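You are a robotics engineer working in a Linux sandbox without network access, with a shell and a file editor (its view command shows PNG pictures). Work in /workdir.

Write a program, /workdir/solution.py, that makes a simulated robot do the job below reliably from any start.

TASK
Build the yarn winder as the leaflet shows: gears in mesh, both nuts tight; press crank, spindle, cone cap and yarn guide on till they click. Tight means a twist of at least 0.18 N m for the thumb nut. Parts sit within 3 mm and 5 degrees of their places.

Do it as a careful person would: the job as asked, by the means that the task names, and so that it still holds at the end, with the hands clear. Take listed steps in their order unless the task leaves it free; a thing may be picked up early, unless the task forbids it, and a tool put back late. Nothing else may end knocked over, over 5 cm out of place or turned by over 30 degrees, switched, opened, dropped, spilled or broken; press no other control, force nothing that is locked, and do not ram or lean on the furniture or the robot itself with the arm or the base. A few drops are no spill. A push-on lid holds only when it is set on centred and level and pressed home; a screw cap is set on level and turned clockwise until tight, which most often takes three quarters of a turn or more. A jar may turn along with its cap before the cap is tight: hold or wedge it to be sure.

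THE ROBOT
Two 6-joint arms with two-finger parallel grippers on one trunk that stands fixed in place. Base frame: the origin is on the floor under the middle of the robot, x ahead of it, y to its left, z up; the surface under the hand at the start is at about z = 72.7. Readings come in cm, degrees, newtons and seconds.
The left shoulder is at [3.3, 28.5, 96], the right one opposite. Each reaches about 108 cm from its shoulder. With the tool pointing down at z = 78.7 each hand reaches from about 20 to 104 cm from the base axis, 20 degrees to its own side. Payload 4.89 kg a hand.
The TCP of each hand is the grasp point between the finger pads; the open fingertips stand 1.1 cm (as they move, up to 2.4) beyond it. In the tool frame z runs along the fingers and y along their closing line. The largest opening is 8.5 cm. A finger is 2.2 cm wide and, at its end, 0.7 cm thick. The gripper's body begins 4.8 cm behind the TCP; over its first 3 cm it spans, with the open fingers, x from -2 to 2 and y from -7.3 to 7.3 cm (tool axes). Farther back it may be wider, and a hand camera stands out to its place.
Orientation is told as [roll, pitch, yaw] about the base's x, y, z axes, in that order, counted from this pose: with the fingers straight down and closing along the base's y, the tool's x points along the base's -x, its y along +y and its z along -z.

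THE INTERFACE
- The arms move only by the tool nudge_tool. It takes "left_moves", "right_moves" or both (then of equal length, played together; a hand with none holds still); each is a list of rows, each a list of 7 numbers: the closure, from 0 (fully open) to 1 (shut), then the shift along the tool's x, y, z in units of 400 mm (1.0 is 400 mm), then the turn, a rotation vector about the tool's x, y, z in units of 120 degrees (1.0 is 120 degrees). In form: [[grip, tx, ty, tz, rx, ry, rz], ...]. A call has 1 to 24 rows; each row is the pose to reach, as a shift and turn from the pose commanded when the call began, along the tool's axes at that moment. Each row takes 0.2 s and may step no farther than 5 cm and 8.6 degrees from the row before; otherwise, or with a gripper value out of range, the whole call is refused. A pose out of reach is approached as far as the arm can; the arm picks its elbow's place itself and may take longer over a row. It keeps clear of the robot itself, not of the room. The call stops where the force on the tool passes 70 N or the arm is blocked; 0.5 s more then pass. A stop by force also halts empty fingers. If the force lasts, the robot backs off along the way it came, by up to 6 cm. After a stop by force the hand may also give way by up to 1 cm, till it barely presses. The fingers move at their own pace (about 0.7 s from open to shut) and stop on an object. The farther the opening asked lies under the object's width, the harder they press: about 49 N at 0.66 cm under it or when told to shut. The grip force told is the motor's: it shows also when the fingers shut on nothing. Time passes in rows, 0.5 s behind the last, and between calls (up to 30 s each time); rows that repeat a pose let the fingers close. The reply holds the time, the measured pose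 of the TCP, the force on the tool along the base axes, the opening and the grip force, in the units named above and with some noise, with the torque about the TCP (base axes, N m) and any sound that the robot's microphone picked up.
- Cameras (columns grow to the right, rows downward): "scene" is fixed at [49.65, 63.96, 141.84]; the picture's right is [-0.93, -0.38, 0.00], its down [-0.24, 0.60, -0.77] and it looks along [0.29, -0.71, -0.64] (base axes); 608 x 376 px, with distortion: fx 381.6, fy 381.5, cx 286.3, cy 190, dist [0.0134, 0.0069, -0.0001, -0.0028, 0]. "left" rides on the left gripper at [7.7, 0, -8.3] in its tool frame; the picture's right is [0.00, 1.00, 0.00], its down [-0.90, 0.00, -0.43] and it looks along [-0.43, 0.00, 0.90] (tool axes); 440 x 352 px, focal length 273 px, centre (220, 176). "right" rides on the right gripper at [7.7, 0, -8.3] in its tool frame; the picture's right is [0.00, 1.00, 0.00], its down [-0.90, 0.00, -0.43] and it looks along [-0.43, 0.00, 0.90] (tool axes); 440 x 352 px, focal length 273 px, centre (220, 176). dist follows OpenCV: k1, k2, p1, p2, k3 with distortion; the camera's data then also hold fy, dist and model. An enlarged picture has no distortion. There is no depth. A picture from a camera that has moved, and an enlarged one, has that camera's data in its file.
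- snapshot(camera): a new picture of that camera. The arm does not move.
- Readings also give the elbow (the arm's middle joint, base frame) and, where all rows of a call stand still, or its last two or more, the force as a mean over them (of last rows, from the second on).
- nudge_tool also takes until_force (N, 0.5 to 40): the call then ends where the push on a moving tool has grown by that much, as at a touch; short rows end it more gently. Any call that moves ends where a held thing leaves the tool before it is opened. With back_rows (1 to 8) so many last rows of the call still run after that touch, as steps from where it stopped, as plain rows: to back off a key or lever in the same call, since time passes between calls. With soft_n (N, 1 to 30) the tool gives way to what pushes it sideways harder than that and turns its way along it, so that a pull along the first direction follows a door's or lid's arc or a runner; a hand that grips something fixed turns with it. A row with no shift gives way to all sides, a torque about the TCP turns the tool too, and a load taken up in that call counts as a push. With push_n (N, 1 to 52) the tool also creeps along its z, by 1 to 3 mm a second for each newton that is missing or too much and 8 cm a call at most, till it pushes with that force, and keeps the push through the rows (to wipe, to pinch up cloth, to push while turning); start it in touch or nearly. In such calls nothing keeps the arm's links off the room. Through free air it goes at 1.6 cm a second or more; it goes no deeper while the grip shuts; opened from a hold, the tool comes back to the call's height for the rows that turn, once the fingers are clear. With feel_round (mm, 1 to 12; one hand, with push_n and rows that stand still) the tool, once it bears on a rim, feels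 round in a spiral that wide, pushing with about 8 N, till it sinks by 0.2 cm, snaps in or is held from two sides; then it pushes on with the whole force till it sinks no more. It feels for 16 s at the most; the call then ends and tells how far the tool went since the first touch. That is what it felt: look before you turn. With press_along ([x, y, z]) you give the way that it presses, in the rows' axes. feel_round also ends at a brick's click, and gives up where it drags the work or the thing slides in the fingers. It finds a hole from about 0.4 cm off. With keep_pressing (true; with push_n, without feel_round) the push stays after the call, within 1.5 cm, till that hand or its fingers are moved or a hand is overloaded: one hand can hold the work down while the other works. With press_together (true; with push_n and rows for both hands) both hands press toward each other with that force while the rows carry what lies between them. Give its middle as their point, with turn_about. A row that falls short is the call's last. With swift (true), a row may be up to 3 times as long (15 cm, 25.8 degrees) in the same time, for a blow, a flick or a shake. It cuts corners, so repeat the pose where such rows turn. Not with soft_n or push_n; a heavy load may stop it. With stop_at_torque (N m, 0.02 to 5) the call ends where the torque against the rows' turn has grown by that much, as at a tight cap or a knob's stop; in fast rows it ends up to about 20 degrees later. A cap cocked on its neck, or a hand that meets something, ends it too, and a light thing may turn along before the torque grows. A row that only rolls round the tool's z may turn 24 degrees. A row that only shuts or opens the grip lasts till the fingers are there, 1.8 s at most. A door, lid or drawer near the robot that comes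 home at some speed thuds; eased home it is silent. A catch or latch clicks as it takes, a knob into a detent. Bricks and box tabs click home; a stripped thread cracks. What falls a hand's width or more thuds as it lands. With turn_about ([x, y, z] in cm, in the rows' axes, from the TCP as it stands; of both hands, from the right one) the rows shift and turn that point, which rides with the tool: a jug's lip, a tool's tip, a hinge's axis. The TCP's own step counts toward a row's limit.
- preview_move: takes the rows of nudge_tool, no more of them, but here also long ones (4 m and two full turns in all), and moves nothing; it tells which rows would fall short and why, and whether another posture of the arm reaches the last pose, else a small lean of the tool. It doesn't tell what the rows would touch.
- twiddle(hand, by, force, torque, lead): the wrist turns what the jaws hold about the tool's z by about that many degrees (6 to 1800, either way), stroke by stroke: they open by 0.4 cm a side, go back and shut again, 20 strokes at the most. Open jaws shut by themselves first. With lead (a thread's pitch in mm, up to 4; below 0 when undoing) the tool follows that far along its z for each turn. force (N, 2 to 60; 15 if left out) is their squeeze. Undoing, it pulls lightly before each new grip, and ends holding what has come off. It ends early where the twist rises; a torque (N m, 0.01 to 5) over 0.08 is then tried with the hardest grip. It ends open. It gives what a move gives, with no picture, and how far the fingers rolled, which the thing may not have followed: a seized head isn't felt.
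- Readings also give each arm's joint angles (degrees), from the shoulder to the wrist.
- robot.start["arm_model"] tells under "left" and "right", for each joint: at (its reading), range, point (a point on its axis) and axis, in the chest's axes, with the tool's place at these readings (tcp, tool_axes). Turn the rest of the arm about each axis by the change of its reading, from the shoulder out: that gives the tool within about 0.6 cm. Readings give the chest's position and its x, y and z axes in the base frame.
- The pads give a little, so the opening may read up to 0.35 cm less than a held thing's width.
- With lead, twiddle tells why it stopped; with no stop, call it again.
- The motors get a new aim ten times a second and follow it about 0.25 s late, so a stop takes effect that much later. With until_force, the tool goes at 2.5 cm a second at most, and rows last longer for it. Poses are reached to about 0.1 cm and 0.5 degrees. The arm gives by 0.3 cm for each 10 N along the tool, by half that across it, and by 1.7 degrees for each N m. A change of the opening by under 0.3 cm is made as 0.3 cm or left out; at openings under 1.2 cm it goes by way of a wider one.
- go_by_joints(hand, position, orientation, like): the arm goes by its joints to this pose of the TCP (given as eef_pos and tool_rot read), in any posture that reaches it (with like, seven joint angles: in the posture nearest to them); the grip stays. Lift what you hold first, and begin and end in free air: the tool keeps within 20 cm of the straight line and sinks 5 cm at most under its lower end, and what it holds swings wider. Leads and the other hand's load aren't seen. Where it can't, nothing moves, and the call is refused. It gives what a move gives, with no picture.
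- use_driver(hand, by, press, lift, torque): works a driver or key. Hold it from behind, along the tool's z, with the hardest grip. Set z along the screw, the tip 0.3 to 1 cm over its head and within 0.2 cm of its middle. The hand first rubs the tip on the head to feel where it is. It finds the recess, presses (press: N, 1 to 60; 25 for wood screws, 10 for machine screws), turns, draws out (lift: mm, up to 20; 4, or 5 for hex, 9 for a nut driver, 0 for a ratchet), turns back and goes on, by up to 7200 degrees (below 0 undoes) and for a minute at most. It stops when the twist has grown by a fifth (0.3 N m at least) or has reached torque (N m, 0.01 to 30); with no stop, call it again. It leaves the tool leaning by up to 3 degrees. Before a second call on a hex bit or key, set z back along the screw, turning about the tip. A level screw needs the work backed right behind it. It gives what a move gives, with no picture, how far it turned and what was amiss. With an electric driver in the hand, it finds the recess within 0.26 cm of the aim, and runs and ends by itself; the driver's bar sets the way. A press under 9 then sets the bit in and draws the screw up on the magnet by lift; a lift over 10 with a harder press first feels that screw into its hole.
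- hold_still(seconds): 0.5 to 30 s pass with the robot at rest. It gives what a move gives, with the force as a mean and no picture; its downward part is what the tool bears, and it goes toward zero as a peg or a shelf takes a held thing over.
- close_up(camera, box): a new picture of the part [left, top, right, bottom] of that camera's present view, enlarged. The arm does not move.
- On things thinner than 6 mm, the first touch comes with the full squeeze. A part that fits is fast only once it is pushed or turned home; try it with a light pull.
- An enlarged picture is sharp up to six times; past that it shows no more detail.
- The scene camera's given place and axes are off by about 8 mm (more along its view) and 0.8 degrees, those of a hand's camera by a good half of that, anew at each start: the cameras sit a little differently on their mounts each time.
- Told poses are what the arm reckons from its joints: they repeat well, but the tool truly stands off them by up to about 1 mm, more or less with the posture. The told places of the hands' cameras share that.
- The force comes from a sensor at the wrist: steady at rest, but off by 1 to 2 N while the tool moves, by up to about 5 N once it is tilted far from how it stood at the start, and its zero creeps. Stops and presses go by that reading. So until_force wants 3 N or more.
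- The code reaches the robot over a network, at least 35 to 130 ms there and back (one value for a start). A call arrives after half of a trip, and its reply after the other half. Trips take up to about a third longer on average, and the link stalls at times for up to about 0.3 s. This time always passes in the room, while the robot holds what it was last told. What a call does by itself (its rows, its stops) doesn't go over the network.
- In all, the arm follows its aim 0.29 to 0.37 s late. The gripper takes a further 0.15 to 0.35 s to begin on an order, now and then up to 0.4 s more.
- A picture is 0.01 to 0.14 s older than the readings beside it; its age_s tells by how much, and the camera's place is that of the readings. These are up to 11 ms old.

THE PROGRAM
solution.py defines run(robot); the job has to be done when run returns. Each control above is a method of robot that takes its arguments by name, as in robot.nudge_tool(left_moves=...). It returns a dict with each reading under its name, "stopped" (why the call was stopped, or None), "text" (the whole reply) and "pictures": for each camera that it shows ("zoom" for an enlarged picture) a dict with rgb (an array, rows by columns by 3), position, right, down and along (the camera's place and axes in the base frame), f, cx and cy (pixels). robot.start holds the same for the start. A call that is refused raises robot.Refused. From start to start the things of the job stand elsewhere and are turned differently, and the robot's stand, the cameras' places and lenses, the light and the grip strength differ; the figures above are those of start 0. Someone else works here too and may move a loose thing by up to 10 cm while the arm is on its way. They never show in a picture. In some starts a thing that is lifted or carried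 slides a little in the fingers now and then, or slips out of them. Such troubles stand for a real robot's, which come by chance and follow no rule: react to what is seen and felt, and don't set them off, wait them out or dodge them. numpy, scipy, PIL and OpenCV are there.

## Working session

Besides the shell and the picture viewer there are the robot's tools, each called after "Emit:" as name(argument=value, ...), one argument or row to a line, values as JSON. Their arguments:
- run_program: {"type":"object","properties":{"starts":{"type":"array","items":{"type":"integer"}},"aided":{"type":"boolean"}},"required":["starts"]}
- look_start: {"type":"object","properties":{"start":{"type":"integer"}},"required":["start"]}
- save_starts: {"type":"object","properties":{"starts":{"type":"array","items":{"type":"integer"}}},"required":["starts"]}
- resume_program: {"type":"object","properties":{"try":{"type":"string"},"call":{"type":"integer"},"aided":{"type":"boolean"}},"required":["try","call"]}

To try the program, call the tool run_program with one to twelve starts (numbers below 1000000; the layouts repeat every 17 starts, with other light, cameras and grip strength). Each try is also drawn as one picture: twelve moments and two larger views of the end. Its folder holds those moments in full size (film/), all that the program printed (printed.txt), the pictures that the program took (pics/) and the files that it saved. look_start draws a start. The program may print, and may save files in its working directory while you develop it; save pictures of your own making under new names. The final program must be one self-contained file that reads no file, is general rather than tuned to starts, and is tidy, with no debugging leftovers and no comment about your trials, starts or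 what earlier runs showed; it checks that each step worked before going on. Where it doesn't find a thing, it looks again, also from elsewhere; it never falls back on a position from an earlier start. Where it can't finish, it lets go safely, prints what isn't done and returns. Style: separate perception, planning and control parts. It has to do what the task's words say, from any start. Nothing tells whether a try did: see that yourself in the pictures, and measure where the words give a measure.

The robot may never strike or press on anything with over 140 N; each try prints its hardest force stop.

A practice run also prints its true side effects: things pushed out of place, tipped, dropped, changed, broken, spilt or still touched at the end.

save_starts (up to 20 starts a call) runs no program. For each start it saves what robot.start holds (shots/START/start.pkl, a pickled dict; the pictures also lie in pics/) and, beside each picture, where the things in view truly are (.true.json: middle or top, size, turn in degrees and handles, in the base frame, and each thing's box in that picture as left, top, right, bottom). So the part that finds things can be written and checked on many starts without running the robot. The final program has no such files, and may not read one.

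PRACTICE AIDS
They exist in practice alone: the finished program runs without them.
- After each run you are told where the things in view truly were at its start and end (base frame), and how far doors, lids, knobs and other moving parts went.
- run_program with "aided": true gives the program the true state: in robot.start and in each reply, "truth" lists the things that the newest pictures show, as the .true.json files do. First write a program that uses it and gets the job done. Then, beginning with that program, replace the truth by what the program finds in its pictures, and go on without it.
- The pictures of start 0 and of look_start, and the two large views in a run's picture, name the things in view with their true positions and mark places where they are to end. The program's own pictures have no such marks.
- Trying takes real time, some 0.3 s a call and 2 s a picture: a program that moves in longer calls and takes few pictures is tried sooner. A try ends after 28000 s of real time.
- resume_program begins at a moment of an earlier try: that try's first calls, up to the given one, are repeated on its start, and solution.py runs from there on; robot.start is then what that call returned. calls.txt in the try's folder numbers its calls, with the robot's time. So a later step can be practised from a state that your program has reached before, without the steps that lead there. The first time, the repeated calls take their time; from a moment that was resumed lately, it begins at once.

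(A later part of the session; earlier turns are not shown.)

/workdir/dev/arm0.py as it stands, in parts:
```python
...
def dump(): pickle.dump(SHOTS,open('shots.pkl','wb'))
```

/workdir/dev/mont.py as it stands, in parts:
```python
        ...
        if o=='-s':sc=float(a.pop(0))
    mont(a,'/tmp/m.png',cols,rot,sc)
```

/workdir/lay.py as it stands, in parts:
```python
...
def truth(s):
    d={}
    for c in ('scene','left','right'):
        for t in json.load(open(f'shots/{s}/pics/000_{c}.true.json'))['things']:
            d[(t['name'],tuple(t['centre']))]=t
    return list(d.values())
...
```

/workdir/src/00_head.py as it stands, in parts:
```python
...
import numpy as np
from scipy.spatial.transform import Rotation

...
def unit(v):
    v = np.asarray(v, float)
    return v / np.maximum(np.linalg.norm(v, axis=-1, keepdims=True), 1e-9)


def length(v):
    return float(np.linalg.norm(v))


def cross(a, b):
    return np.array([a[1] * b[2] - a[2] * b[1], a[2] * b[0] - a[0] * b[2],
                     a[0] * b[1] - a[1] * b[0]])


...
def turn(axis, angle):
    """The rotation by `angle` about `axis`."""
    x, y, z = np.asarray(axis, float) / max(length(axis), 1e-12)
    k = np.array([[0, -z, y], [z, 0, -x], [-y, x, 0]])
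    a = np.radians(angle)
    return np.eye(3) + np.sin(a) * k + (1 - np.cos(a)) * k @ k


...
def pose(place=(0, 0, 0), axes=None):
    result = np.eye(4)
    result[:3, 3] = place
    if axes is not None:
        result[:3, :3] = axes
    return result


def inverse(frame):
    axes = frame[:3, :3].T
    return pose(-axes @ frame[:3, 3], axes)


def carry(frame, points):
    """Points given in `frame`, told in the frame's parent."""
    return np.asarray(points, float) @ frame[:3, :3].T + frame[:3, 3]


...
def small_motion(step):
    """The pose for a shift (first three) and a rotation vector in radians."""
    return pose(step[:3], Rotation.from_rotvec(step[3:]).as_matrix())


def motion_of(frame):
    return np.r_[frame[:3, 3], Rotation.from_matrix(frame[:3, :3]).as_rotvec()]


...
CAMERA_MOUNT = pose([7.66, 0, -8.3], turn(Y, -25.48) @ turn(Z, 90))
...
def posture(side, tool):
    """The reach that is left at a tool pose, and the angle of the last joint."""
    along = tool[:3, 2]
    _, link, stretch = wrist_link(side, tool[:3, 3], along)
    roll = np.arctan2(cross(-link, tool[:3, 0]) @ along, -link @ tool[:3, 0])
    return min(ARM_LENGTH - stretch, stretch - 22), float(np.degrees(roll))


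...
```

Emit:
run_program(
  starts=[7],
  aided=true,
)

```text
start 7: the program ran to its end; ended at 391 s after 257 calls; force stops 0; side effects: none; picture: runs/006_start7/film.png
truly, at the start (base frame, cm): large gear middle [86.5, 29.5, 75.7], turned -156.0 degrees; idler gear middle [72.3, 22.4, 73.9], turned -180.0 degrees; small gear middle [87.4, 12.2, 75.7], turned -42.0 degrees; spacer sleeve middle [63.3, -7.4, 73.9], turned -105.0 degrees; spacer sleeve middle [70.1, 14.8, 73.9], turned 156.0 degrees; bridge plate middle [83.2, -3.8, 74.6], turned -93.0 degrees; yarn cone middle [59.6, -40.5, 76.4], turned 151.0 degrees; thumb nut middle [59.6, -23.4, 73.7], turned 25.0 degrees; thumb nut middle [52.5, -4.6, 73.7], turned 122.0 degrees; crank middle [58.2, 12.0, 74.3], turned 48.0 degrees; cone spindle middle [69.5, -24.1, 78.1], turned -93.0 degrees; cone cap middle [74.2, -42.4, 73.8], turned 146.0 degrees; yarn guide middle [80.9, -36.8, 80.2], turned -93.0 degrees; winder base middle [71.7, -3.2, 76.3], turned -93.0 degrees; green project board middle [70.2, -3.1, 73.4], turned -93.0 degrees; red shorts middle [85.5, -62.0, 75.5], its own corners (two of the hem, then the upper outer ends) [[81.0, -60.7, 72.3], [81.2, -73.7, 72.2], [91.6, -74.1, 72.7], [95.0, -59.5, 72.3]], the middle of its top edge [87.1, -69.6, 72.3], 18% lying open
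truly, at the end (base frame, cm): large gear middle [86.5, 29.5, 75.7], turned -156.0 degrees; idler gear middle [72.3, 22.4, 73.9], turned -180.0 degrees; small gear middle [87.4, 12.2, 75.7], turned -42.0 degrees; spacer sleeve middle [63.3, -7.4, 73.9], turned -105.0 degrees; spacer sleeve middle [70.1, 14.8, 73.9], turned 156.0 degrees; bridge plate middle [83.2, -3.8, 74.6], turned -93.0 degrees; yarn cone middle [59.6, -40.5, 76.4], turned 151.0 degrees; thumb nut middle [59.6, -23.4, 73.7], turned 25.0 degrees; thumb nut middle [52.5, -4.6, 73.7], turned 122.0 degrees; crank middle [58.2, 12.0, 74.3], turned 48.0 degrees; cone spindle middle [69.5, -24.1, 78.1], turned -93.0 degrees; cone cap middle [74.2, -42.4, 73.8], turned 146.0 degrees; yarn guide middle [80.9, -36.8, 80.2], turned -93.0 degrees; red shorts middle [85.5, -62.0, 75.5], its own corners (two of the hem, then the upper outer ends) [[81.0, -60.7, 72.3], [81.2, -73.7, 72.2], [91.6, -74.1, 72.7], [95.0, -59.5, 72.3]], the middle of its top edge [87.1, -69.6, 72.3], 18% lying open; catnip tin middle [60.8, 53.0, 74.1], turned -93.0 degrees; pate can middle [60.3, 44.0, 73.8], turned -93.0 degrees
truly, parts that move: small brown carton right bottom flap turns from 90 (shut) to 0 (open) degrees: -0 at the start, -0 to -0 on the way, -0 at the end
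ar along as the tool got ["stopped in row 10 (left hand): the force on the tool changed by as much as was asked; the commanded pose now lies on the row's line, as far along as the tool got"]
 252.4 [64.98 20.06 75.4 ] [0.3, -0.1, 0.1] F [-0.3 -0.1  0.7] M [-0.03 -0.01 -0.02] op 0.0 34.5 stopped in row 10 (left hand): the force on the tool changed by as much as was asked; the commanded pose now lies on the row's line, as far along as the tool got ["stopped in row 10 (left hand): the force on the tool changed by as much as was asked; the commanded pose now lies on the row's line, as far along as the tool got"]
 253.6 [64.98 20.06 75.4 ] [0.3, -0.1, 0.1] F [-0.1  0.1  0. ] M [-0.02  0.   -0.01] op 0.0 33.8 None []
 254.9 [65.05 20.   84.04] [-0.1, -0.1, -0.4] F [ 0.   0.2 -0.5] M [-0.03  0.01 -0.04] op 0.0 33.4 None []
thumb nut [-0.08  0.01  0.03] [0.2 0.  0.2]
thumb nut [-0.02  0.07 -0.05] [ 0.1 -0.2 -0.3]
thumb nut [0.05 0.03 0.03] [-0.3 -0.1  0.3]
thumb nut [-0.   -0.01  0.  ] [-0.1 -0.1 -0.1]
thumb nut [ 0.05  0.   -0.01] [-0.3  0.1  0. ]
thumb nut [-0.02  0.07 -0.01] [ 0.14 -0.1   0.09]
thumb nut [ 0.01 -0.02 -0.  ] [ 0.31 -0.4  -0.18]
cone spindle [-0.09 -0.03  0.01] [0.3 0.  0. ]
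cone spindle [ 0.07 -0.07 -0.  ] [-0.2 -0.4 -0. ]
cone spindle [-0.05 -0.05  0.07] [-0.4  0.  -0.1]
cone spindle [-0.    0.03 -0.02] [0.  0.  0.1]
cone spindle [ 0.02 -0.05 -0.04] [-0.2 -0.1 -0. ]
cone spindle [ 0.06 -0.02  0.01] [ 0.01 -0.4  -0.18]
cone spindle [0.12 0.03 0.07] [-0.01 -0.4   0.18]
cone cap [0.01 0.02 0.04] [ 0.  -0.1  0. ]
cone cap [ 0.04  0.   -0.1 ] [ 0.  -0.2  0. ]
cone cap [0.02 0.   0.07] [-0.4 -0.1  0.1]
cone cap [ 0.02 -0.03  0.  ] [ 0.1 -0.2 -0.1]
cone cap [-0.04 -0.05  0.1 ] [-0.34 -0.4  -0.09]
cone cap [ 0.08 -0.01  0.07] [ 0.14 -0.2   0.09]
cone cap [-0.02  0.02 -0.08] [-0.24  0.   -0.09]
yarn cone [-0.08  0.02  0.02] [-0.3  0.1 -0.2]
yarn cone [ 0.03  0.1  -0.04] [0.1 0.  0.3]
yarn cone [ 0.07 -0.06 -0.04] [ 0.1 -0.  -0.1]
yarn cone [ 0.08 -0.05 -0.02] [-0.1 -0.   0.1]
yarn cone [ 0.02 -0.05 -0.01] [ 0.06  0.2  -0.09]
yarn cone [ 0.01 -0.   -0.03] [-0.1  0.2  0. ]
yarn cone [ 0.04 -0.09 -0.02] [ 0.14 -0.3   0.09]
yarn guide [-0.02 -0.03  0.01] [-0.2 -0.2 -0.3]
yarn guide [ 0.02  0.07 -0.08] [0.1 0.  0.2]
yarn guide [ 0.01 -0.02  0.  ] [-0.2  0.1  0. ]
yarn guide [-0.02  0.02 -0.04] [ 0.3  0.  -0. ]
yarn guide [0.08 0.05 0.03] [-0.01 -0.4   0.18]
yarn guide [-0.01 -0.01  0.05] [-0.14 -0.3  -0.09]
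yarn guide [ 0.04 -0.01  0.09] [-0.16 -0.1   0.09]
```

```bash
cd /workdir; grep -E '^(0|1|!)' runs/006_start7/printed.txt | cut -c1-220; cat > /tmp/a.py <<'E'
exec(open('src/00_head.py').read())
import pickle
np.set_printoptions(suppress=True,linewidth=150)
S=pickle.load(open('runs/006_start7/shots.pkl','rb'))
for i,s in enumerate(S):
    p=s['pic'];C=pose(p['position'],np.array([p['right'],p['down'],p['along']]).T)
    e=motion_of(inverse(s['tool'])@C@inverse(CAMERA_MOUNT))
    if i<10 or s['tag']=='finger' and i%3==0 or i>len(S)-8: print(i,s['tag'],e[:3].round(2),np.degrees(e[3:]).round(2),(C[:3,3]-(s['tool']@CAMERA_MOUNT)[:3,3]).round(2),s['tool'][:3,3],p['position'],round(posture(s['side'],s['tool'])[1],1),s['q'][-1])
from itertools import groupby
i=0
for k,g in groupby(S,lambda s:s['tag']):
    n=len(list(g));print(k,i,n,end='; ');i+=n
E
python3 /tmp/a.py
```

```text
0 236.7 [65.02 19.93 84.16] [-0.1, 0.2, 0.1] F [-0.2 -0.6  0.2] M [ 0.08 -0.04 -0.01] op 8.53 0.1 None []
0.2 238.3 [65.02 19.93 84.17] [-0.1, 0.1, 0.1] F [-0.1 -0.6  0.2] M [ 0.09 -0.02 -0.02] op 6.84 0.1 None []
0.4 240.0 [65.02 19.93 84.17] [-0.1, 0.1, 0.1] F [-0.3 -0.4  0.1] M [ 0.05 -0.06 -0.01] op 5.13 0.2 None []
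0.6 241.7 [65.02 19.93 84.17] [-0.1, 0.1, 0.1] F [-0.2 -0.5  0.1] M [ 0.06 -0.04 -0.01] op 3.45 0.0 None []
0.7 243.3 [65.02 19.93 84.17] [-0.1, 0.1, 0.1] F [-0.3 -0.3  0.1] M [ 0.04 -0.04 -0.01] op 2.52 0.0 None []
0.8 245.0 [65.02 19.93 84.17] [-0.1, 0.1, 0.1] F [ 0.  -0.3  0.1] M [ 0.04 -0.01 -0.01] op 1.71 0.1 None []
0.9 246.5 [65.02 19.93 84.17] [-0.1, 0.1, 0.1] F [-0.2 -0.4  0.2] M [ 0.04 -0.04 -0.01] op 0.87 0.1 None []
1 248.2 [65.02 19.93 84.17] [-0.1, 0.1, 0.1] F [-0.2 -0.4  0.1] M [ 0.05 -0.03 -0.01] op 0.0 33.8 None []
! 252.4 [64.98 20.06 75.4 ] [0.3, -0.1, 0.1] F [-0.3 -0.1  0.7] M [-0.03 -0.01 -0.02] op 0.0 34.5 stopped in row 10 (left hand): the force on the tool changed by as much as was asked; the commanded pose now lies on the r
0 idler gear [-0.05 -0.12 -0.03] [ 0.11 -0.09  0.02] [ 0.04 -0.11  0.02] [79.93 22.46 89.5 ] [72.35 22.34 97.86] -4.7 4.7
1 idler gear [-0.07 -0.07  0.01] [ 0.09 -0.03 -0.02] [ 0.07 -0.06 -0.01] [69.86 22.3  87.37] [62.24 22.27 95.63] -5.5 5.5
2 idler gear [-0.03 -0.08  0.01] [ 0.02  0.13 -0.  ] [0.08 0.05 0.01] [72.27 19.98 87.31] [72.39 12.34 95.59] -97.6 97.6
3 idler gear [-0.04 -0.05  0.03] [-0.04 -0.09 -0.07] [-0.06 -0.02 -0.04] [72.39 24.83 87.37] [72.34 32.51 95.59] 87.1 -87.1
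4 idler gear [-0.06 -0.15 -0.06] [ 0.05 -0.06 -0.06] [ 0.02 -0.15  0.07] [64.31 22.49 85.01] [53.87 22.32 89.33] -6.6 6.6
5 idler gear [-0.08 -0.05 -0.01] [-0.07 -0.08 -0.07] [-0.03 -0.09  0.03] [68.35 29.22 85.1 ] [63.1  38.19 89.4 ] 67.7 -67.6
6 idler gear [-0.02 -0.07  0.01] [ 0.05  0.06 -0.02] [ 0.07 -0.01  0.01] [68.31 15.46 84.93] [63.13  6.39 89.17] -79.2 79.2
7 spacer sleeve [-0.05 -0.09  0.01] [ 0.14 -0.11 -0.09] [ 0.03 -0.08 -0.03] [77.77 14.89 89.57] [70.17 14.78 97.87] -10.6 10.6
8 spacer sleeve [-0.08 -0.07  0.02] [ 0.11 -0.   -0.01] [ 0.08 -0.06 -0.02] [67.54 14.73 87.35] [59.95 14.7  95.62] -12.4 12.3
9 spacer sleeve [-0.04 -0.06  0.01] [0.01 0.06 0.04] [0.06 0.05 0.  ] [70.17 12.33 87.28] [70.24  4.72 95.58] -103.9 103.8
69 finger [-0.05 -0.06  0.02] [ 0.11 -0.11  0.01] [ 0.03 -0.04 -0.04] [65.02 19.93 84.16] [57.42 19.89 92.45] -8.3 8.2
72 finger [-0.05 -0.06  0.03] [ 0.11 -0.01  0.02] [ 0.05 -0.04 -0.03] [65.02 19.93 84.17] [57.42 19.89 92.45] -8.3 8.2
75 finger [-0.05 -0.06  0.03] [ 0.11 -0.01  0.02] [ 0.05 -0.04 -0.03] [65.02 19.93 84.17] [57.42 19.89 92.45] -8.3 8.2
78 finger [-0.05 -0.06  0.03] [ 0.11 -0.01  0.02] [ 0.05 -0.04 -0.03] [65.02 19.93 84.17] [57.42 19.89 92.45] -8.3 8.2
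81 finger [-0.05 -0.06  0.03] [ 0.11 -0.01  0.02] [ 0.05 -0.04 -0.03] [65.02 19.93 84.17] [57.42 19.89 92.45] -8.3 8.2
84 finger [-0.05 -0.06  0.03] [ 0.11 -0.01  0.02] [ 0.05 -0.04 -0.03] [65.02 19.93 84.17] [57.42 19.89 92.45] -8.3 8.2
87 finger [-0.05 -0.06  0.03] [ 0.11 -0.01  0.02] [ 0.05 -0.04 -0.03] [65.02 19.93 84.17] [57.42 19.89 92.45] -8.3 8.2
90 finger [-0.05 -0.06  0.03] [ 0.11 -0.01  0.02] [ 0.05 -0.04 -0.03] [65.02 19.93 84.17] [57.42 19.89 92.45] -8.3 8.2
121 yarn guide [ 0.05 -0.02 -0.06] [ 0.05 -0.1   0.  ] [-0.06 -0.01  0.05] [ 88.58 -36.83 103.89] [ 80.83 -36.91 112.21] -6.1 -6.1
122 yarn guide [ 0.05 -0.04 -0.01] [0.1  0.05 0.02] [-0.04 -0.02  0.02] [ 75.02 -36.73 100.98] [ 67.32 -36.71 109.3 ] -6.6 -6.5
123 yarn guide [ 0.05  0.   -0.04] [0.02 0.07 0.02] [-0.01 -0.04  0.05] [ 80.92 -42.67 100.9 ] [ 80.94 -50.36 109.26] -100.8 -100.8
124 yarn guide [ 0.02 -0.   -0.05] [-0.06 -0.09 -0.09] [-0.02  0.03  0.04] [ 80.92 -30.96 100.94] [ 80.94 -23.27 109.28] 88.2 88.2
125 yarn guide [ 0.02 -0.04 -0.02] [ 0.07  0.   -0.01] [-0.02 -0.03  0.01] [ 66.78 -36.75  96.42] [ 56.28 -36.76 100.64] -8.3 -8.3
126 yarn guide [ 0.02  0.   -0.08] [-0.03 -0.06 -0.04] [-0.04  0.05  0.05] [ 73.87 -24.65  96.44] [ 68.57 -15.55 100.72] 69.4 69.4
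127 yarn guide [ 0.05 -0.04 -0.  ] [ 0.13  0.09 -0.05] [-0.   -0.05 -0.01] [ 73.88 -48.98  96.39] [ 68.66 -58.09 100.65] -85.7 -85.7
idler gear 0 7; spacer sleeve 7 7; crank 14 7; small gear 21 6; large gear 27 7; base 34 26; plate 60 9; finger 69 24; thumb nut 93 7; cone spindle 100 7; cone cap 107 7; yarn cone 114 7; yarn guide 121 7; 
```

```bash
cd /workdir && cat > dev/util.py <<'E'
import pickle,numpy as np,cv2,sys,glob,time
np.set_printoptions(suppress=True,linewidth=170,precision=3)
def sheet(ims,cols=4,out='/tmp/m.png',scale=1,labels=None):
    ims=[cv2.resize(np.ascontiguousarray(i),None,fx=scale,fy=scale,interpolation=cv2.INTER_AREA if scale<1 else cv2.INTER_LINEAR) for i in ims]
    ims=[np.dstack([i]*3) if i.ndim==2 else i for i in ims]
    h=max(i.shape[0] for i in ims);w=max(i.shape[1] for i in ims)
    W=np.zeros((h*((len(ims)+cols-1)//cols),w*min(cols,len(ims)),3),np.uint8)
    for k,i in enumerate(ims):
        i=i.astype(np.uint8).copy()
        if labels is not None:cv2.putText(i,str(labels[k]),(2,12),0,.45,(255,0,255),1)
        W[h*(k//cols):h*(k//cols)+i.shape[0],w*(k%cols):w*(k%cols)+i.shape[1]]=i
    cv2.imwrite(out,W[...,::-1])
E
cat > /tmp/a.py <<'E'
exec(open('dev/util.py').read())
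S=pickle.load(open('runs/006_start7/shots.pkl','rb'))
I=[69,70,81,82,90,91,35,38,53,57,15,104]
sheet([S[i]['pic']['rgb'] for i in I],labels=I)
E
python3 /tmp/a.py
```

```text
(no output)
```

View /tmp/m.png

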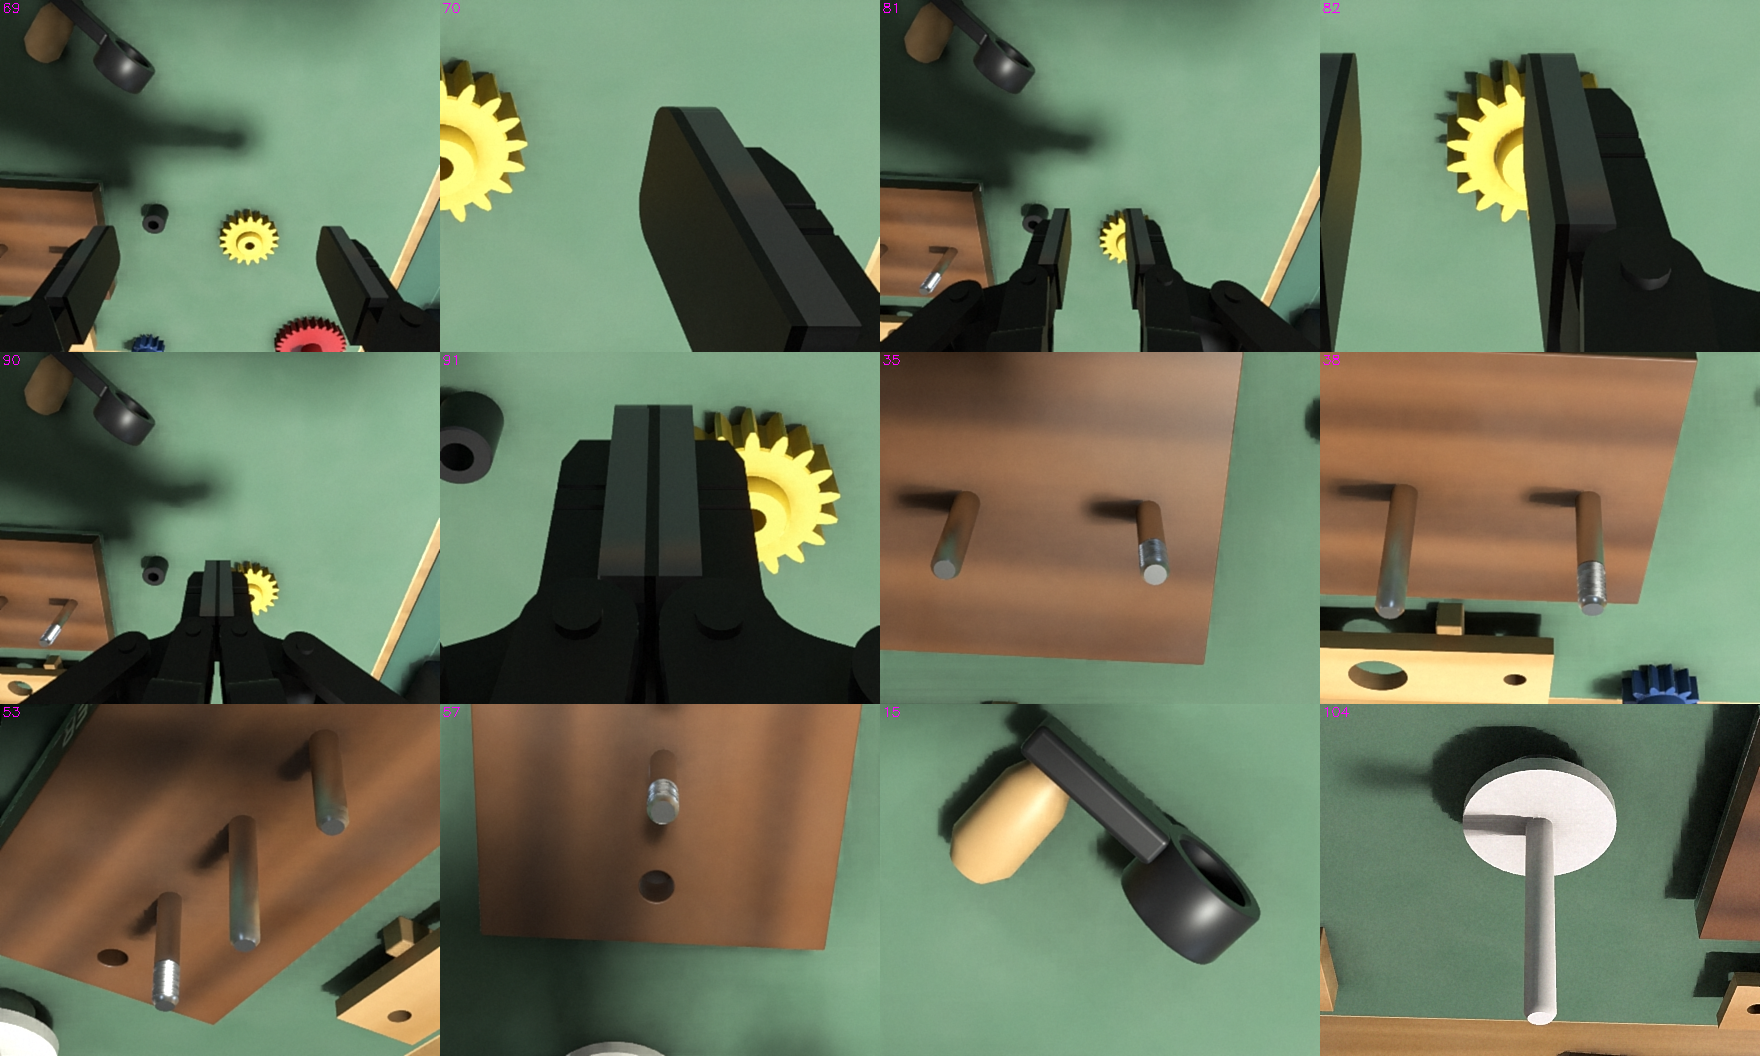

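```bash
cd /workdir && sed -i 's/^from scipy.spatial.transform import Rotation/from scipy.spatial import ConvexHull\nfrom scipy.spatial.transform import Rotation/' src/00_head.py && cat > src/10_shapes.py <<'E'
# ---------------------------------------------------------------------------
# Shapes
# ---------------------------------------------------------------------------

def circle(radius, height, count, at=(0, 0)):
    angles = np.linspace(0, 2 * np.pi, count, endpoint=False)
    return np.column_stack([at[0] + radius * np.cos(angles), at[1] + radius * np.sin(angles),
                            np.full(count, float(height))])


class Shape:
    """A rigid thing, made of convex solids, with the edges that a picture shows."""

    def __init__(self, spacing=0.15):
        self.spacing = spacing
        self.solids, self.faces, self.paints, self.mantles = [], [], [], []
        self.points, self.tangents = [], []

    def solid(self, corners, paint):
        self.solids.append(corners)
        self.faces.append(np.unique(ConvexHull(corners).equations.round(5), axis=0))
        self.paints.append(paint)
        return self

    def line(self, start, end):
        start, end = np.array(start, float), np.array(end, float)
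        count = max(1, round(length(end - start) / self.spacing))
        self.points.append(start + np.outer((np.arange(count) + 0.5) / count, end - start))
        self.tangents.append(np.tile(unit(end - start), (count, 1)))
        return self

    def ring(self, radius, height, at=(0, 0)):
        count = max(20, round(2 * np.pi * radius / self.spacing))
        self.points.append(circle(radius, height, count, at))
        self.tangents.append(circle(1, 0, count) @ turn(Z, 90).T)
        return self

    def lathe(self, profile, paint, at=(0, 0), smooth=()):
        """A turned solid from (radius, height) pairs; those in `smooth` show no edge."""
        self.solid(np.vstack([circle(r, h, 24, at) for r, h in profile]), paint)
        for index, (r, h) in enumerate(profile):
            if index not in smooth:
                self.ring(r, h, at)
        for (r0, h0), (r1, h1) in zip(profile, profile[1:]):
            count = int((h1 - h0) / self.spacing)
            for t in (np.arange(count) + 0.5) / max(count, 1):
                self.mantles.append([*at, h0 + t * (h1 - h0), r0 + t * (r1 - r0),
                                     (r1 - r0) / (h1 - h0)])
        return self

    def box(self, low, high, paint, edges=True):
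        corners = np.array(list(itertools.product(*zip(low, high))), float)
        for a, b in itertools.combinations(corners if edges else [], 2):
            if np.count_nonzero(a - b) == 1:
                self.line(a, b)
        return self.solid(corners, paint)

    def teeth(self, count, flank, height, paint):
        """A ring of teeth; `flank` holds (radius, half width) pairs from root to tip."""
        outline = [(r, -w) for r, w in flank] + [(r, w) for r, w in flank[::-1]]
        for index in range(count):
            spin = turn(Z, 360 * index / count)
            rims = [np.array([[x, y, h] for x, y in outline]) @ spin.T for h in (0, height)]
            self.solid(np.vstack(rims), paint)
            for rim in rims:
                for a, b in zip(rim, rim[1:]):
                    self.line(a, b)
        return self

    def hides(self, points, eye, skin=-0.012):
        """Which of the points lie behind the shape, seen from `eye`."""
        hidden = np.zeros(len(points), bool)
        for faces in self.faces:
            rest = np.flatnonzero(~hidden)
            room = skin - points[rest] @ faces[:, :3].T - faces[:, 3]
            rate = (eye - points[rest]) @ faces[:, :3].T + 1e-12
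            crossing = room / rate
            enters = np.where(rate < 0, crossing, 0).max(axis=1, initial=0)
            leaves = np.where(rate > 0, crossing, 1).min(axis=1, initial=1)
            hidden[rest] = enters < leaves
        return hidden

    def edges_from(self, eye):
        """Points on the creases and contours that show from `eye`, with their directions."""
        points, tangents = list(self.points), list(self.tangents)
        if self.mantles:
            mantles = np.array(self.mantles)
            centre, radius, slope = mantles[:, :3], mantles[:, 3], mantles[:, 4]
            away = eye - centre
            cosine = (radius + slope * away[:, 2]) / (np.hypot(away[:, 0], away[:, 1]) + 1e-9)
            shows = np.abs(cosine) < 1
            for side in (-1, 1):
                angle = np.arctan2(away[:, 1], away[:, 0]) + side * np.arccos(cosine.clip(-1, 1))
                out = np.column_stack([np.cos(angle), np.sin(angle), 0 * angle])
                points.append((centre + radius[:, None] * out)[shows])
                tangents.append(unit(slope[:, None] * out + Z)[shows])
        points, tangents = np.vstack(points), np.vstack(tangents)
        shows = ~self.hides(points, eye)
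        return points[shows], tangents[shows]

    def distance(self, points):
        """A lower bound of how far each point is from the shape; negative inside."""
        return np.min([(points @ faces[:, :3].T + faces[:, 3]).max(axis=1)
                       for faces in self.faces], axis=0)

    @property
    def corners(self):
        return np.vstack(self.solids)


def fingertip(opening):
    """How far the fingertips stand beyond the TCP at an opening."""
    return float(np.interp(opening, [0, 1.7, 3.4, 5.1, 6.8, 8.5],
                           [2.42, 2.38, 2.25, 2.0, 1.62, 1.1]))


def hand_shape(opening):
    """The fingers at an opening, in the tool's frame; only the pads' ends have edges."""
    shape, tip, inner = Shape(0.08), fingertip(opening), opening / 2
    for side in (-1, 1):
        shape.box([-1.1, side * inner, tip - 3.8], [1.1, side * (inner + 0.7), tip], None, False)
        shape.box([-0.8, side * inner, tip - 4.5], [0.8, side * (inner + 1.5), tip - 0.9],
                  None, False)
        shape.box([-1.9, side * inner, -5.0], [1.9, side * 7.3, tip - 3.3], None, False)
    return shape


E
cat > src/20_vision.py <<'E'
# ---------------------------------------------------------------------------
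# Perception: pictures and edge fitting
# ---------------------------------------------------------------------------

class View:
    """A picture with its camera, and the things known to stand in its way."""

    def __init__(self, picture, correction=None, screens=()):
        self.rgb = np.asarray(picture["rgb"])
        axes = np.column_stack([picture["right"], picture["down"], picture["along"]])
        self.told = pose(picture["position"], Rotation.from_matrix(axes).as_matrix())
        self.camera = self.told if correction is None else self.told @ correction
        self.focal = picture["f"]
        self.centre = np.array([picture["cx"], picture["cy"]], float) - 0.5
        self.size = np.array(self.rgb.shape[1::-1])
        self.screens = list(screens)
        self.soft = cv2.GaussianBlur(self.rgb.astype(np.float32), (0, 0), 1.0)

    @property
    def eye(self):
        return self.camera[:3, 3]

    def project(self, points):
        local = (np.asarray(points) - self.eye) @ self.camera[:3, :3]
        return self.focal * local[..., :2] / np.maximum(local[..., 2:], 0.5) + self.centre

    def rays(self, pixels):
        flat = (np.asarray(pixels, float) - self.centre) / self.focal
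        return unit(np.concatenate([flat, np.ones_like(flat[..., :1])], -1)) @ self.camera[:3, :3].T

    def on_level(self, pixels, height):
        rays = self.rays(pixels)
        return self.eye + rays * (height - self.eye[2]) / np.minimum(rays[..., 2:], -0.05)

    def scale_at(self, point):
        """Pixels to a cm."""
        return self.focal / max((point - self.eye) @ self.camera[:3, 2], 1.0)

    def frames(self, pixels, margin=2):
        return np.all((pixels >= margin) & (pixels < self.size - 1 - margin), axis=-1)

    def sample(self, pixels):
        pixels = pixels.astype(np.float32)
        return cv2.remap(self.soft, pixels[..., 0], pixels[..., 1], cv2.INTER_LINEAR,
                         borderMode=cv2.BORDER_REPLICATE)

    def outline(self, shape, frame):
        """The shape's edge points that show: own coordinates, pixels and normals."""
        own, tangents = shape.edges_from(carry(inverse(frame), self.eye))
        points = carry(frame, own)
        pixels = self.project(points)
        along = self.project(carry(frame, own + 0.01 * tangents)) - pixels
        shows = self.frames(pixels)
        for screen, place in self.screens:
            back = inverse(place)
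            shows[shows] = ~screen.hides(carry(back, points[shows]), carry(back, self.eye), 0.03)
        return own[shows], pixels[shows], unit(along[shows][:, ::-1] * [1, -1])

    def edges_near(self, pixels, normals, reach):
        """The strongest steps in colour along each normal: their offsets and strengths."""
        offsets = np.arange(-reach - 2, reach + 3)
        track = pixels[:, None] + offsets[:, None] * normals[:, None]
        aside = (normals[:, ::-1] * [1.2, -1.2])[:, None]
        colour = (self.sample(track - aside) + self.sample(track + aside)) / 2
        step = np.linalg.norm(colour[:, 2:] - colour[:, :-2], axis=2)
        before, here, after = step[:, :-2], step[:, 1:-1], step[:, 2:]
        peak = (here > before) & (here >= after)
        place = offsets[2:-2] + 0.5 * (before - after) / np.minimum(before - 2 * here + after, -1e-6)
        faint = 5 + 0.06 * colour[:, 2:-2].mean(axis=2)
        strength = peak * here ** 2 / (here ** 2 + faint ** 2)
        best = np.argsort(-strength, axis=1)[:, :6]
        strength = np.take_along_axis(strength, best, 1)
        return np.where(strength > 0, np.take_along_axis(place, best, 1), 0), strength

    def best_shift(self, pixels, normals, reach):
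        """The shift in pixels, up to `reach`, that lays the most points on edges."""
        stride = max(1, int(np.ceil(reach / 22)))
        blurred = cv2.GaussianBlur(self.soft, (0, 0), 0.5 * stride)
        dx, dy = (cv2.Sobel(blurred, cv2.CV_32F, a, 1 - a) * np.sqrt(stride) / 4 for a in (1, 0))
        pad = reach + stride + 1
        tensor = np.pad(np.dstack([(dx * dx).sum(2), 2 * (dx * dy).sum(2), (dy * dy).sum(2)]),
                        ((pad, pad), (pad, pad), (0, 0)))
        pick = np.linspace(0, len(pixels) - 1, min(len(pixels), 300)).astype(int)
        (u, v), (nx, ny) = pixels[pick].round().astype(int).T + pad, normals[pick].T
        score = 0
        for a, b, mix in zip(u, v, np.column_stack([nx * nx, nx * ny, ny * ny])):
            energy = tensor[b - reach:b + reach + 1:stride, a - reach:a + reach + 1:stride] @ mix
            score = score + energy / (energy + 300)
        row, column = np.unravel_index(np.argmax(score), score.shape)
        return np.array([column, row]) * stride - reach


def pixel_rates(view, frame, own, normals):
    """How fast edge points move along their normals with a small motion of their frame."""
    to_camera = inverse(view.camera) @ frame
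    local = carry(to_camera, own)
    depth = local[:, 2:]
    push = np.hstack([normals, -(normals * local[:, :2]).sum(1, keepdims=True) / depth])
    push = (view.focal / depth * push) @ to_camera[:3, :3]
    return np.hstack([push, np.cross(own, push)])


class Fit:
    """A fitted pose, the share of its edges that was seen, and its information matrix."""

    def __init__(self, frame, support=0.0, information=None):
        self.frame, self.support, self.information = frame, support, information


def slide_into_place(shape, frame, views, doubt, spread=None):
    """Shifts a pose, by up to `doubt`, to where its outline matches best."""
    spread = np.full(3, doubt) if spread is None else np.array(spread[:3])
    normal, pull = np.diag((0.03 / spread) ** 2), np.zeros(3)
    for view in views:
        own, pixels, normals = view.outline(shape, frame)
        if len(own) < 15:
            continue
        middle = own.mean(axis=0)
        scale = view.scale_at(carry(frame, middle))
        shift = view.best_shift(pixels, normals, int(doubt * scale) + 2)
        rates = pixel_rates(view, frame, np.array([middle, middle]), np.eye(2))[:, :3] / scale
        normal += rates.T @ rates
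        pull += rates.T @ shift / scale
    return frame @ pose(np.linalg.solve(normal, pull))


def fit_edges(shape, frame, views, doubt=0.2, spread=(1, 1, 1, 10, 10, 10), anchor=None):
    """Refines a pose so that the shape's edges fall on the pictures' edges.

    `doubt` is how far off an edge may be at first; `spread` tells how far the pose is
    expected from `anchor`, along and about its own axes.
    """
    anchor = frame if anchor is None else anchor
    prior = np.diag(1 / np.r_[spread[:3], np.radians(spread[3:])] ** 2)
    fit = Fit(frame)
    for width in np.geomspace(doubt, 0.025, 4):
        matches = []
        for view in views:
            own, pixels, normals = view.outline(shape, frame)
            if len(own) >= 10:
                scale = view.scale_at(carry(frame, own.mean(axis=0)))
                blur = max(0.9, 0.6 * width * scale)
                offsets, strength = view.edges_near(pixels, normals, int(2.5 * blur) + 2)
                offsets += (pixels * normals).sum(1, keepdims=True)
                matches.append((view, own, normals, offsets, strength, blur, scale))
        if not matches:
            return fit
        for _ in range(5):
            information, pull, seen = np.zeros((6, 6)), np.zeros(6), []
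            for view, own, normals, offsets, strength, blur, scale in matches:
                miss = offsets - (view.project(carry(frame, own)) * normals).sum(1, keepdims=True)
                belief = strength * np.exp(-0.5 * (miss / blur) ** 2)
                belief /= belief.sum(axis=1, keepdims=True) + 0.15
                belief *= min(1, 60 / len(own)) / (0.4 ** 2 + (0.012 * scale) ** 2)
                rates = pixel_rates(view, frame, own, normals)
                information += rates.T @ (belief.sum(axis=1, keepdims=True) * rates)
                pull += rates.T @ (belief * miss).sum(axis=1)
                near = np.exp(-0.5 * (miss / max(1.2, 0.025 * scale)) ** 2)
                seen.append((strength * near).max(axis=1))
            pull -= prior @ motion_of(inverse(anchor) @ frame)
            frame = frame @ small_motion(np.linalg.solve(information + prior, pull))
        fit = Fit(frame, float(np.concatenate(seen).mean()), information)
    return fit


E
cat > src/15_parts.py <<'E'
# ---------------------------------------------------------------------------
# The kit
# ---------------------------------------------------------------------------

DECK = 2.4
STUDS = (-11.4, 7.8)
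LARGE_AXLE, IDLER_AXLE, SMALL_AXLE, GUIDE_SOCKET = -5.9, -0.1, 3.6, 11.7


def gear_shape(count, tip, hub, paint):
    root = tip - 0.52
    flank = [(root, 0.17), (tip - 0.24, 0.15), (tip, 0.06)]
    shape = Shape(0.2).lathe([(root, 0), (root, 1.2)], paint, smooth=(0,))
    shape.lathe(hub, paint).teeth(count, flank, 1.2, paint)
    return shape.ring(0.42, hub[-1][1]).ring(0.42, 0)


def base_shape():
    shape = Shape(0.25).box([-13.8, -5.5, 0.8], [13.8, 5.5, DECK], None)
    for x, top in ((STUDS[0], 6.4), (LARGE_AXLE, 6.6), (IDLER_AXLE, 5.5), (SMALL_AXLE, 6.6),
                   (STUDS[1], 6.4)):
        shape.lathe([(0.4, DECK), (0.4, top - 0.15), (0.28, top)], None, (x, 0), smooth=(0, 1))
    return shape.ring(0.6, DECK, (GUIDE_SOCKET, 0))


def plate_shape():
    shape = Shape(0.25).box([-11.1, -2, 0], [11.1, 2, 0.8], "wood")
    middle = np.mean(STUDS)
    for x, radius in ((STUDS[0], 0.45), (LARGE_AXLE, 1.2), (IDLER_AXLE, 0.45), (SMALL_AXLE, 1.2),
                      (STUDS[1], 0.45)):
        shape.ring(radius, 0.8, (x - middle, 0)).ring(radius, 0, (x - middle, 0))
    return shape


TALL_HUB = [(1.0, 1.2), (1.0, 5.1), (0.88, 5.3)]
SH = {
 'base': base_shape(), 'plate': plate_shape(),
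 'large gear': gear_shape(30, 3.72, TALL_HUB, 'red'),
 'small gear': gear_shape(12, 1.7, TALL_HUB, 'blue'),
 'idler gear': gear_shape(18, 2.5, [(1.08, 1.2), (1.08, 1.5), (0.95, 1.7)], 'yellow'),
 'spacer sleeve': Shape(0.1).lathe([(0.83,0),(0.88,0.08),(0.88,1.72),(0.83,1.8)],'black',smooth=(1,)).ring(0.42,1.8).ring(0.42,0),
 'thumb nut': Shape(0.12).lathe([(0.8,0),(0.8,0.4)],'brass').lathe([(1.34,0.4),(1.42,0.5),(1.42,1.3),(1.34,1.4)],'brass',smooth=(1,2)).ring(0.42,1.4).ring(0.42,0),
 'cone cap': Shape(0.1).lathe([(1.1,0),(1.1,1.3),(0.97,1.6)],'orange').ring(0.47,0),
 'yarn cone': Shape().lathe([(2.2,0),(1.35,6.8)],'purple').ring(0.52,6.8).ring(0.52,0),
 'cone spindle': Shape().lathe([(1.6,0),(1.6,1.6)],'white').lathe([(2.8,1.6),(2.8,2.2)],'white').lathe([(0.47,2.2),(0.47,10.0),(0.37,10.2)],'white').ring(1.02,0),
 'crank': Shape().lathe([(1.55,0),(1.6,0.1),(1.6,1.8),(1.55,1.9)],'black',smooth=(1,2)).ring(1.02,0).box([-5.4,-0.7,0.1],[-1.4,0.7,0.9],'black').lathe([(0.6,0.9),(0.95,1.5),(0.95,3.5),(0.6,4.2)],'wood',(-4.55,0),smooth=(1,2)),
 'yarn guide': Shape().lathe([(0.9,1.2),(0.9,7.6),(0.5,8.2)],'wood',smooth=(1,)).lathe([(0.15,8.2),(0.15,11.3)],None,smooth=(0,1)),
}


E
cat >> dev/util.py <<'E'
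def load(*pats):
    import __main__
    for f in sorted(sum([glob.glob('/workdir/src/'+p+'*.py') for p in pats],[])): exec(compile(open(f).read(),f,'exec'),__main__.__dict__)
def draw(view,shape,frame,k=1,im=None,col=(0,255,255)):
    im=cv2.resize(view.rgb,None,fx=k,fy=k,interpolation=cv2.INTER_CUBIC) if im is None else im
    for p in view.outline(shape,frame)[1]:
        x,y=((p+.5)*k-.5).round().astype(int);im[y:y+2,x:x+2]=col
    return im
E
cat > /tmp/a.py <<'E'
exec(open('dev/util.py').read());load('0','1','2')
S=pickle.load(open('runs/006_start7/shots.pkl','rb'))
from lay import truth
tr=truth(7)
ims=[];lab=[];P={}
for n in SH:
    V=[View(s['pic'],None,[(hand_shape(s['open']),s['tool'])]) for s in S if s['tag']==n]
    t=[t for t in tr if t['name']=={'base':'winder base','plate':'bridge plate'}.get(n,n)][-1 if 'sleeve' in n else 0]
    R=turn(Z,t['yaw'])
    if n=='crank':R=R@turn(Y,8)@turn(X,90);R=turn(Z,180)@R@turn(X,180)@turn(Z,16)
    c=SH[n].corners;mid=(c.min(0)+c.max(0))/2
    if n=='base':mid[2]=3.3
    if n=='yarn guide':mid[2]=6.75
    F=pose(t['centre']-R@mid,R);P[n]=F
    v=V[min(4,len(V)-1)] if n!='base' else V[-3]
    t0=time.time()
    F=slide_into_place(SH[n],F,[v],1.0);t1=time.time()
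    f=fit_edges(SH[n],F,[v],.2,(1,1,1,1,1,10));print(n,f.support,t1-t0,time.time()-t1)
    ims.append(draw(v,SH[n],f.frame));lab.append(n)
pickle.dump(P,open('/tmp/P.pkl','wb'))
sheet(ims,labels=lab)
E
PYTHONPATH=. python3 /tmp/a.py
```

```text
Traceback (most recent call last):
  File "/tmp/a.py", line 1, in <module>
    exec(open('dev/util.py').read());load('0','1','2')
    ~~~~^^^^^^^^^^^^^^^^^^^^^^^^^^^^
  File "<string>", line 1, in <module>
ModuleNotFoundError: No module named 'cv2'
```

View /tmp/m.png

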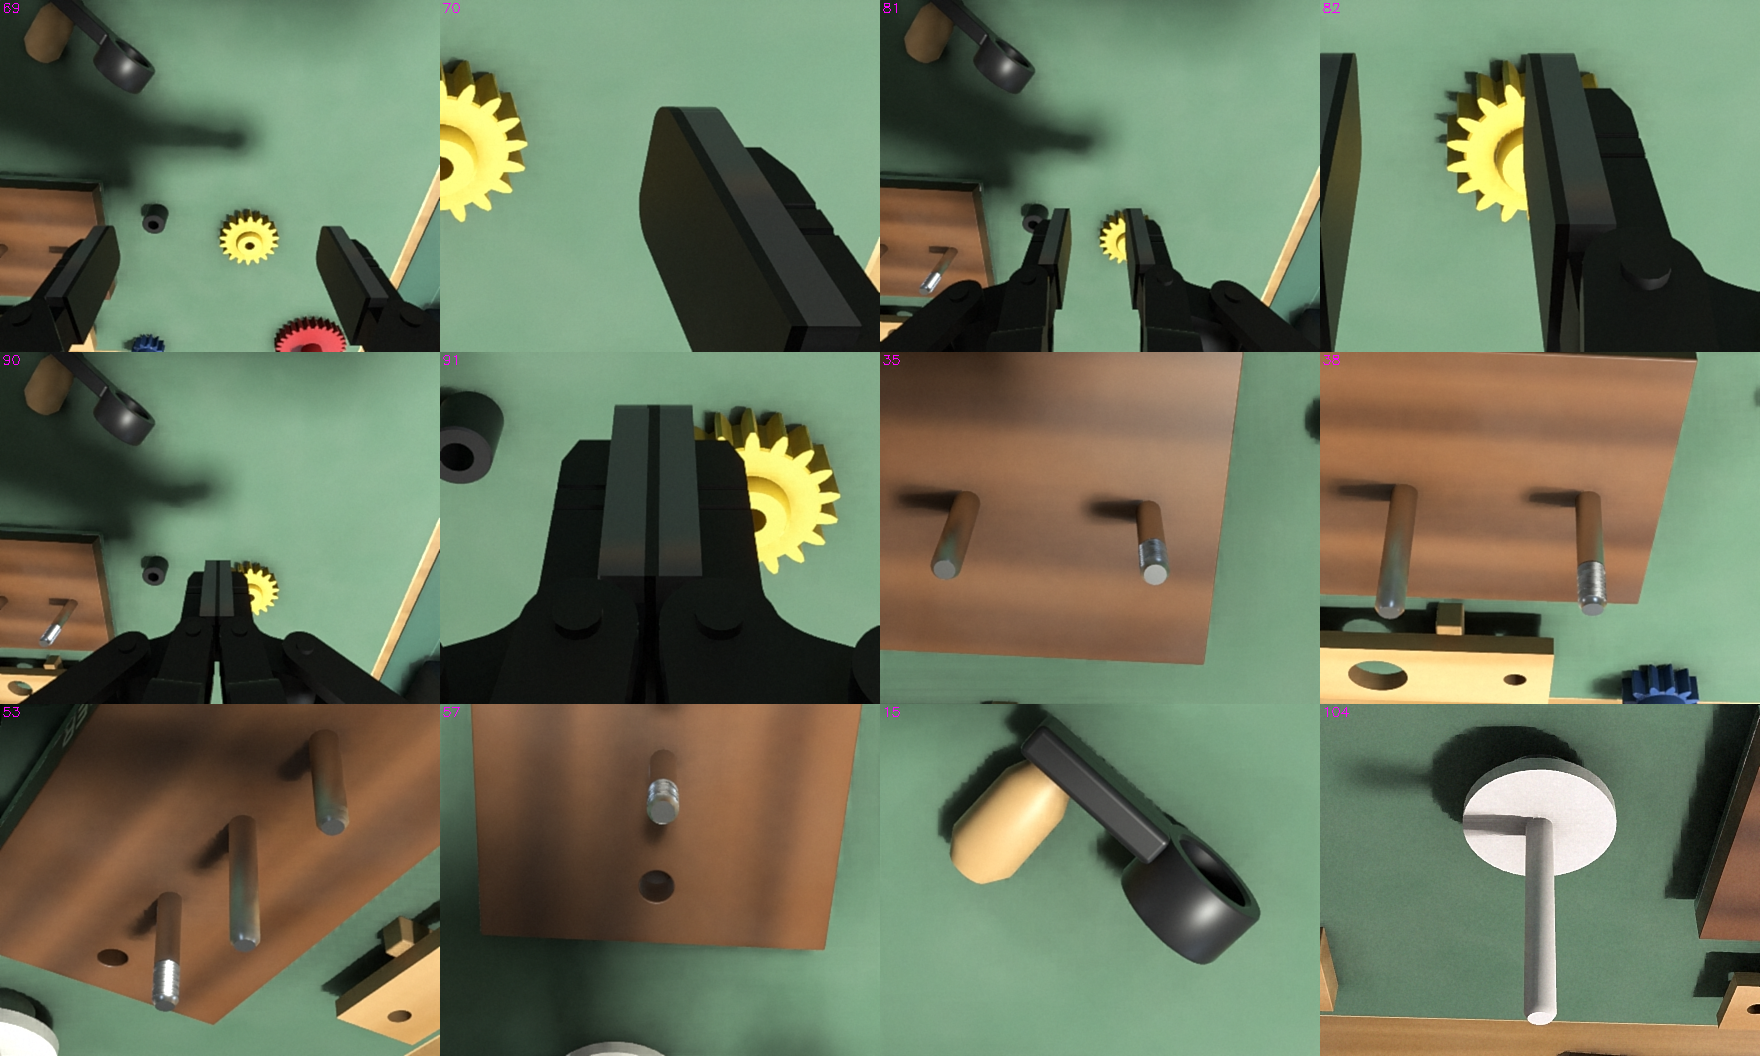

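```bash
cd /workdir && sed -i '1a sys.path.insert(0,"/workdir")\nimport os\nif os.path.exists("/tmp/m.png"): os.remove("/tmp/m.png")' dev/util.py && python3 /tmp/a.py
```

```text
base 0.6863920380784194 0.036443233489990234 0.013528585433959961
plate 0.9155857528078051 0.013433694839477539 0.010851621627807617
large gear 0.3663304385980769 0.018941164016723633 0.022720813751220703
small gear 0.4369597003897413 0.013734817504882812 0.012854576110839844
idler gear 0.6072309469179945 0.017765522003173828 0.015718698501586914
spacer sleeve 0.8338445353918141 0.012121200561523438 0.008554697036743164
thumb nut 0.7432772921653079 0.014874935150146484 0.008149385452270508
cone cap 0.46600473201065884 0.012289285659790039 0.00870060920715332
yarn cone 0.6641823924237557 0.015591144561767578 0.008977651596069336
cone spindle 0.8086616955347123 0.013096809387207031 0.011748552322387695
crank 0.1927503776981848 0.016089677810668945 0.011081218719482422
yarn guide 0.7296216385737613 0.011711835861206055 0.008107423782348633
```

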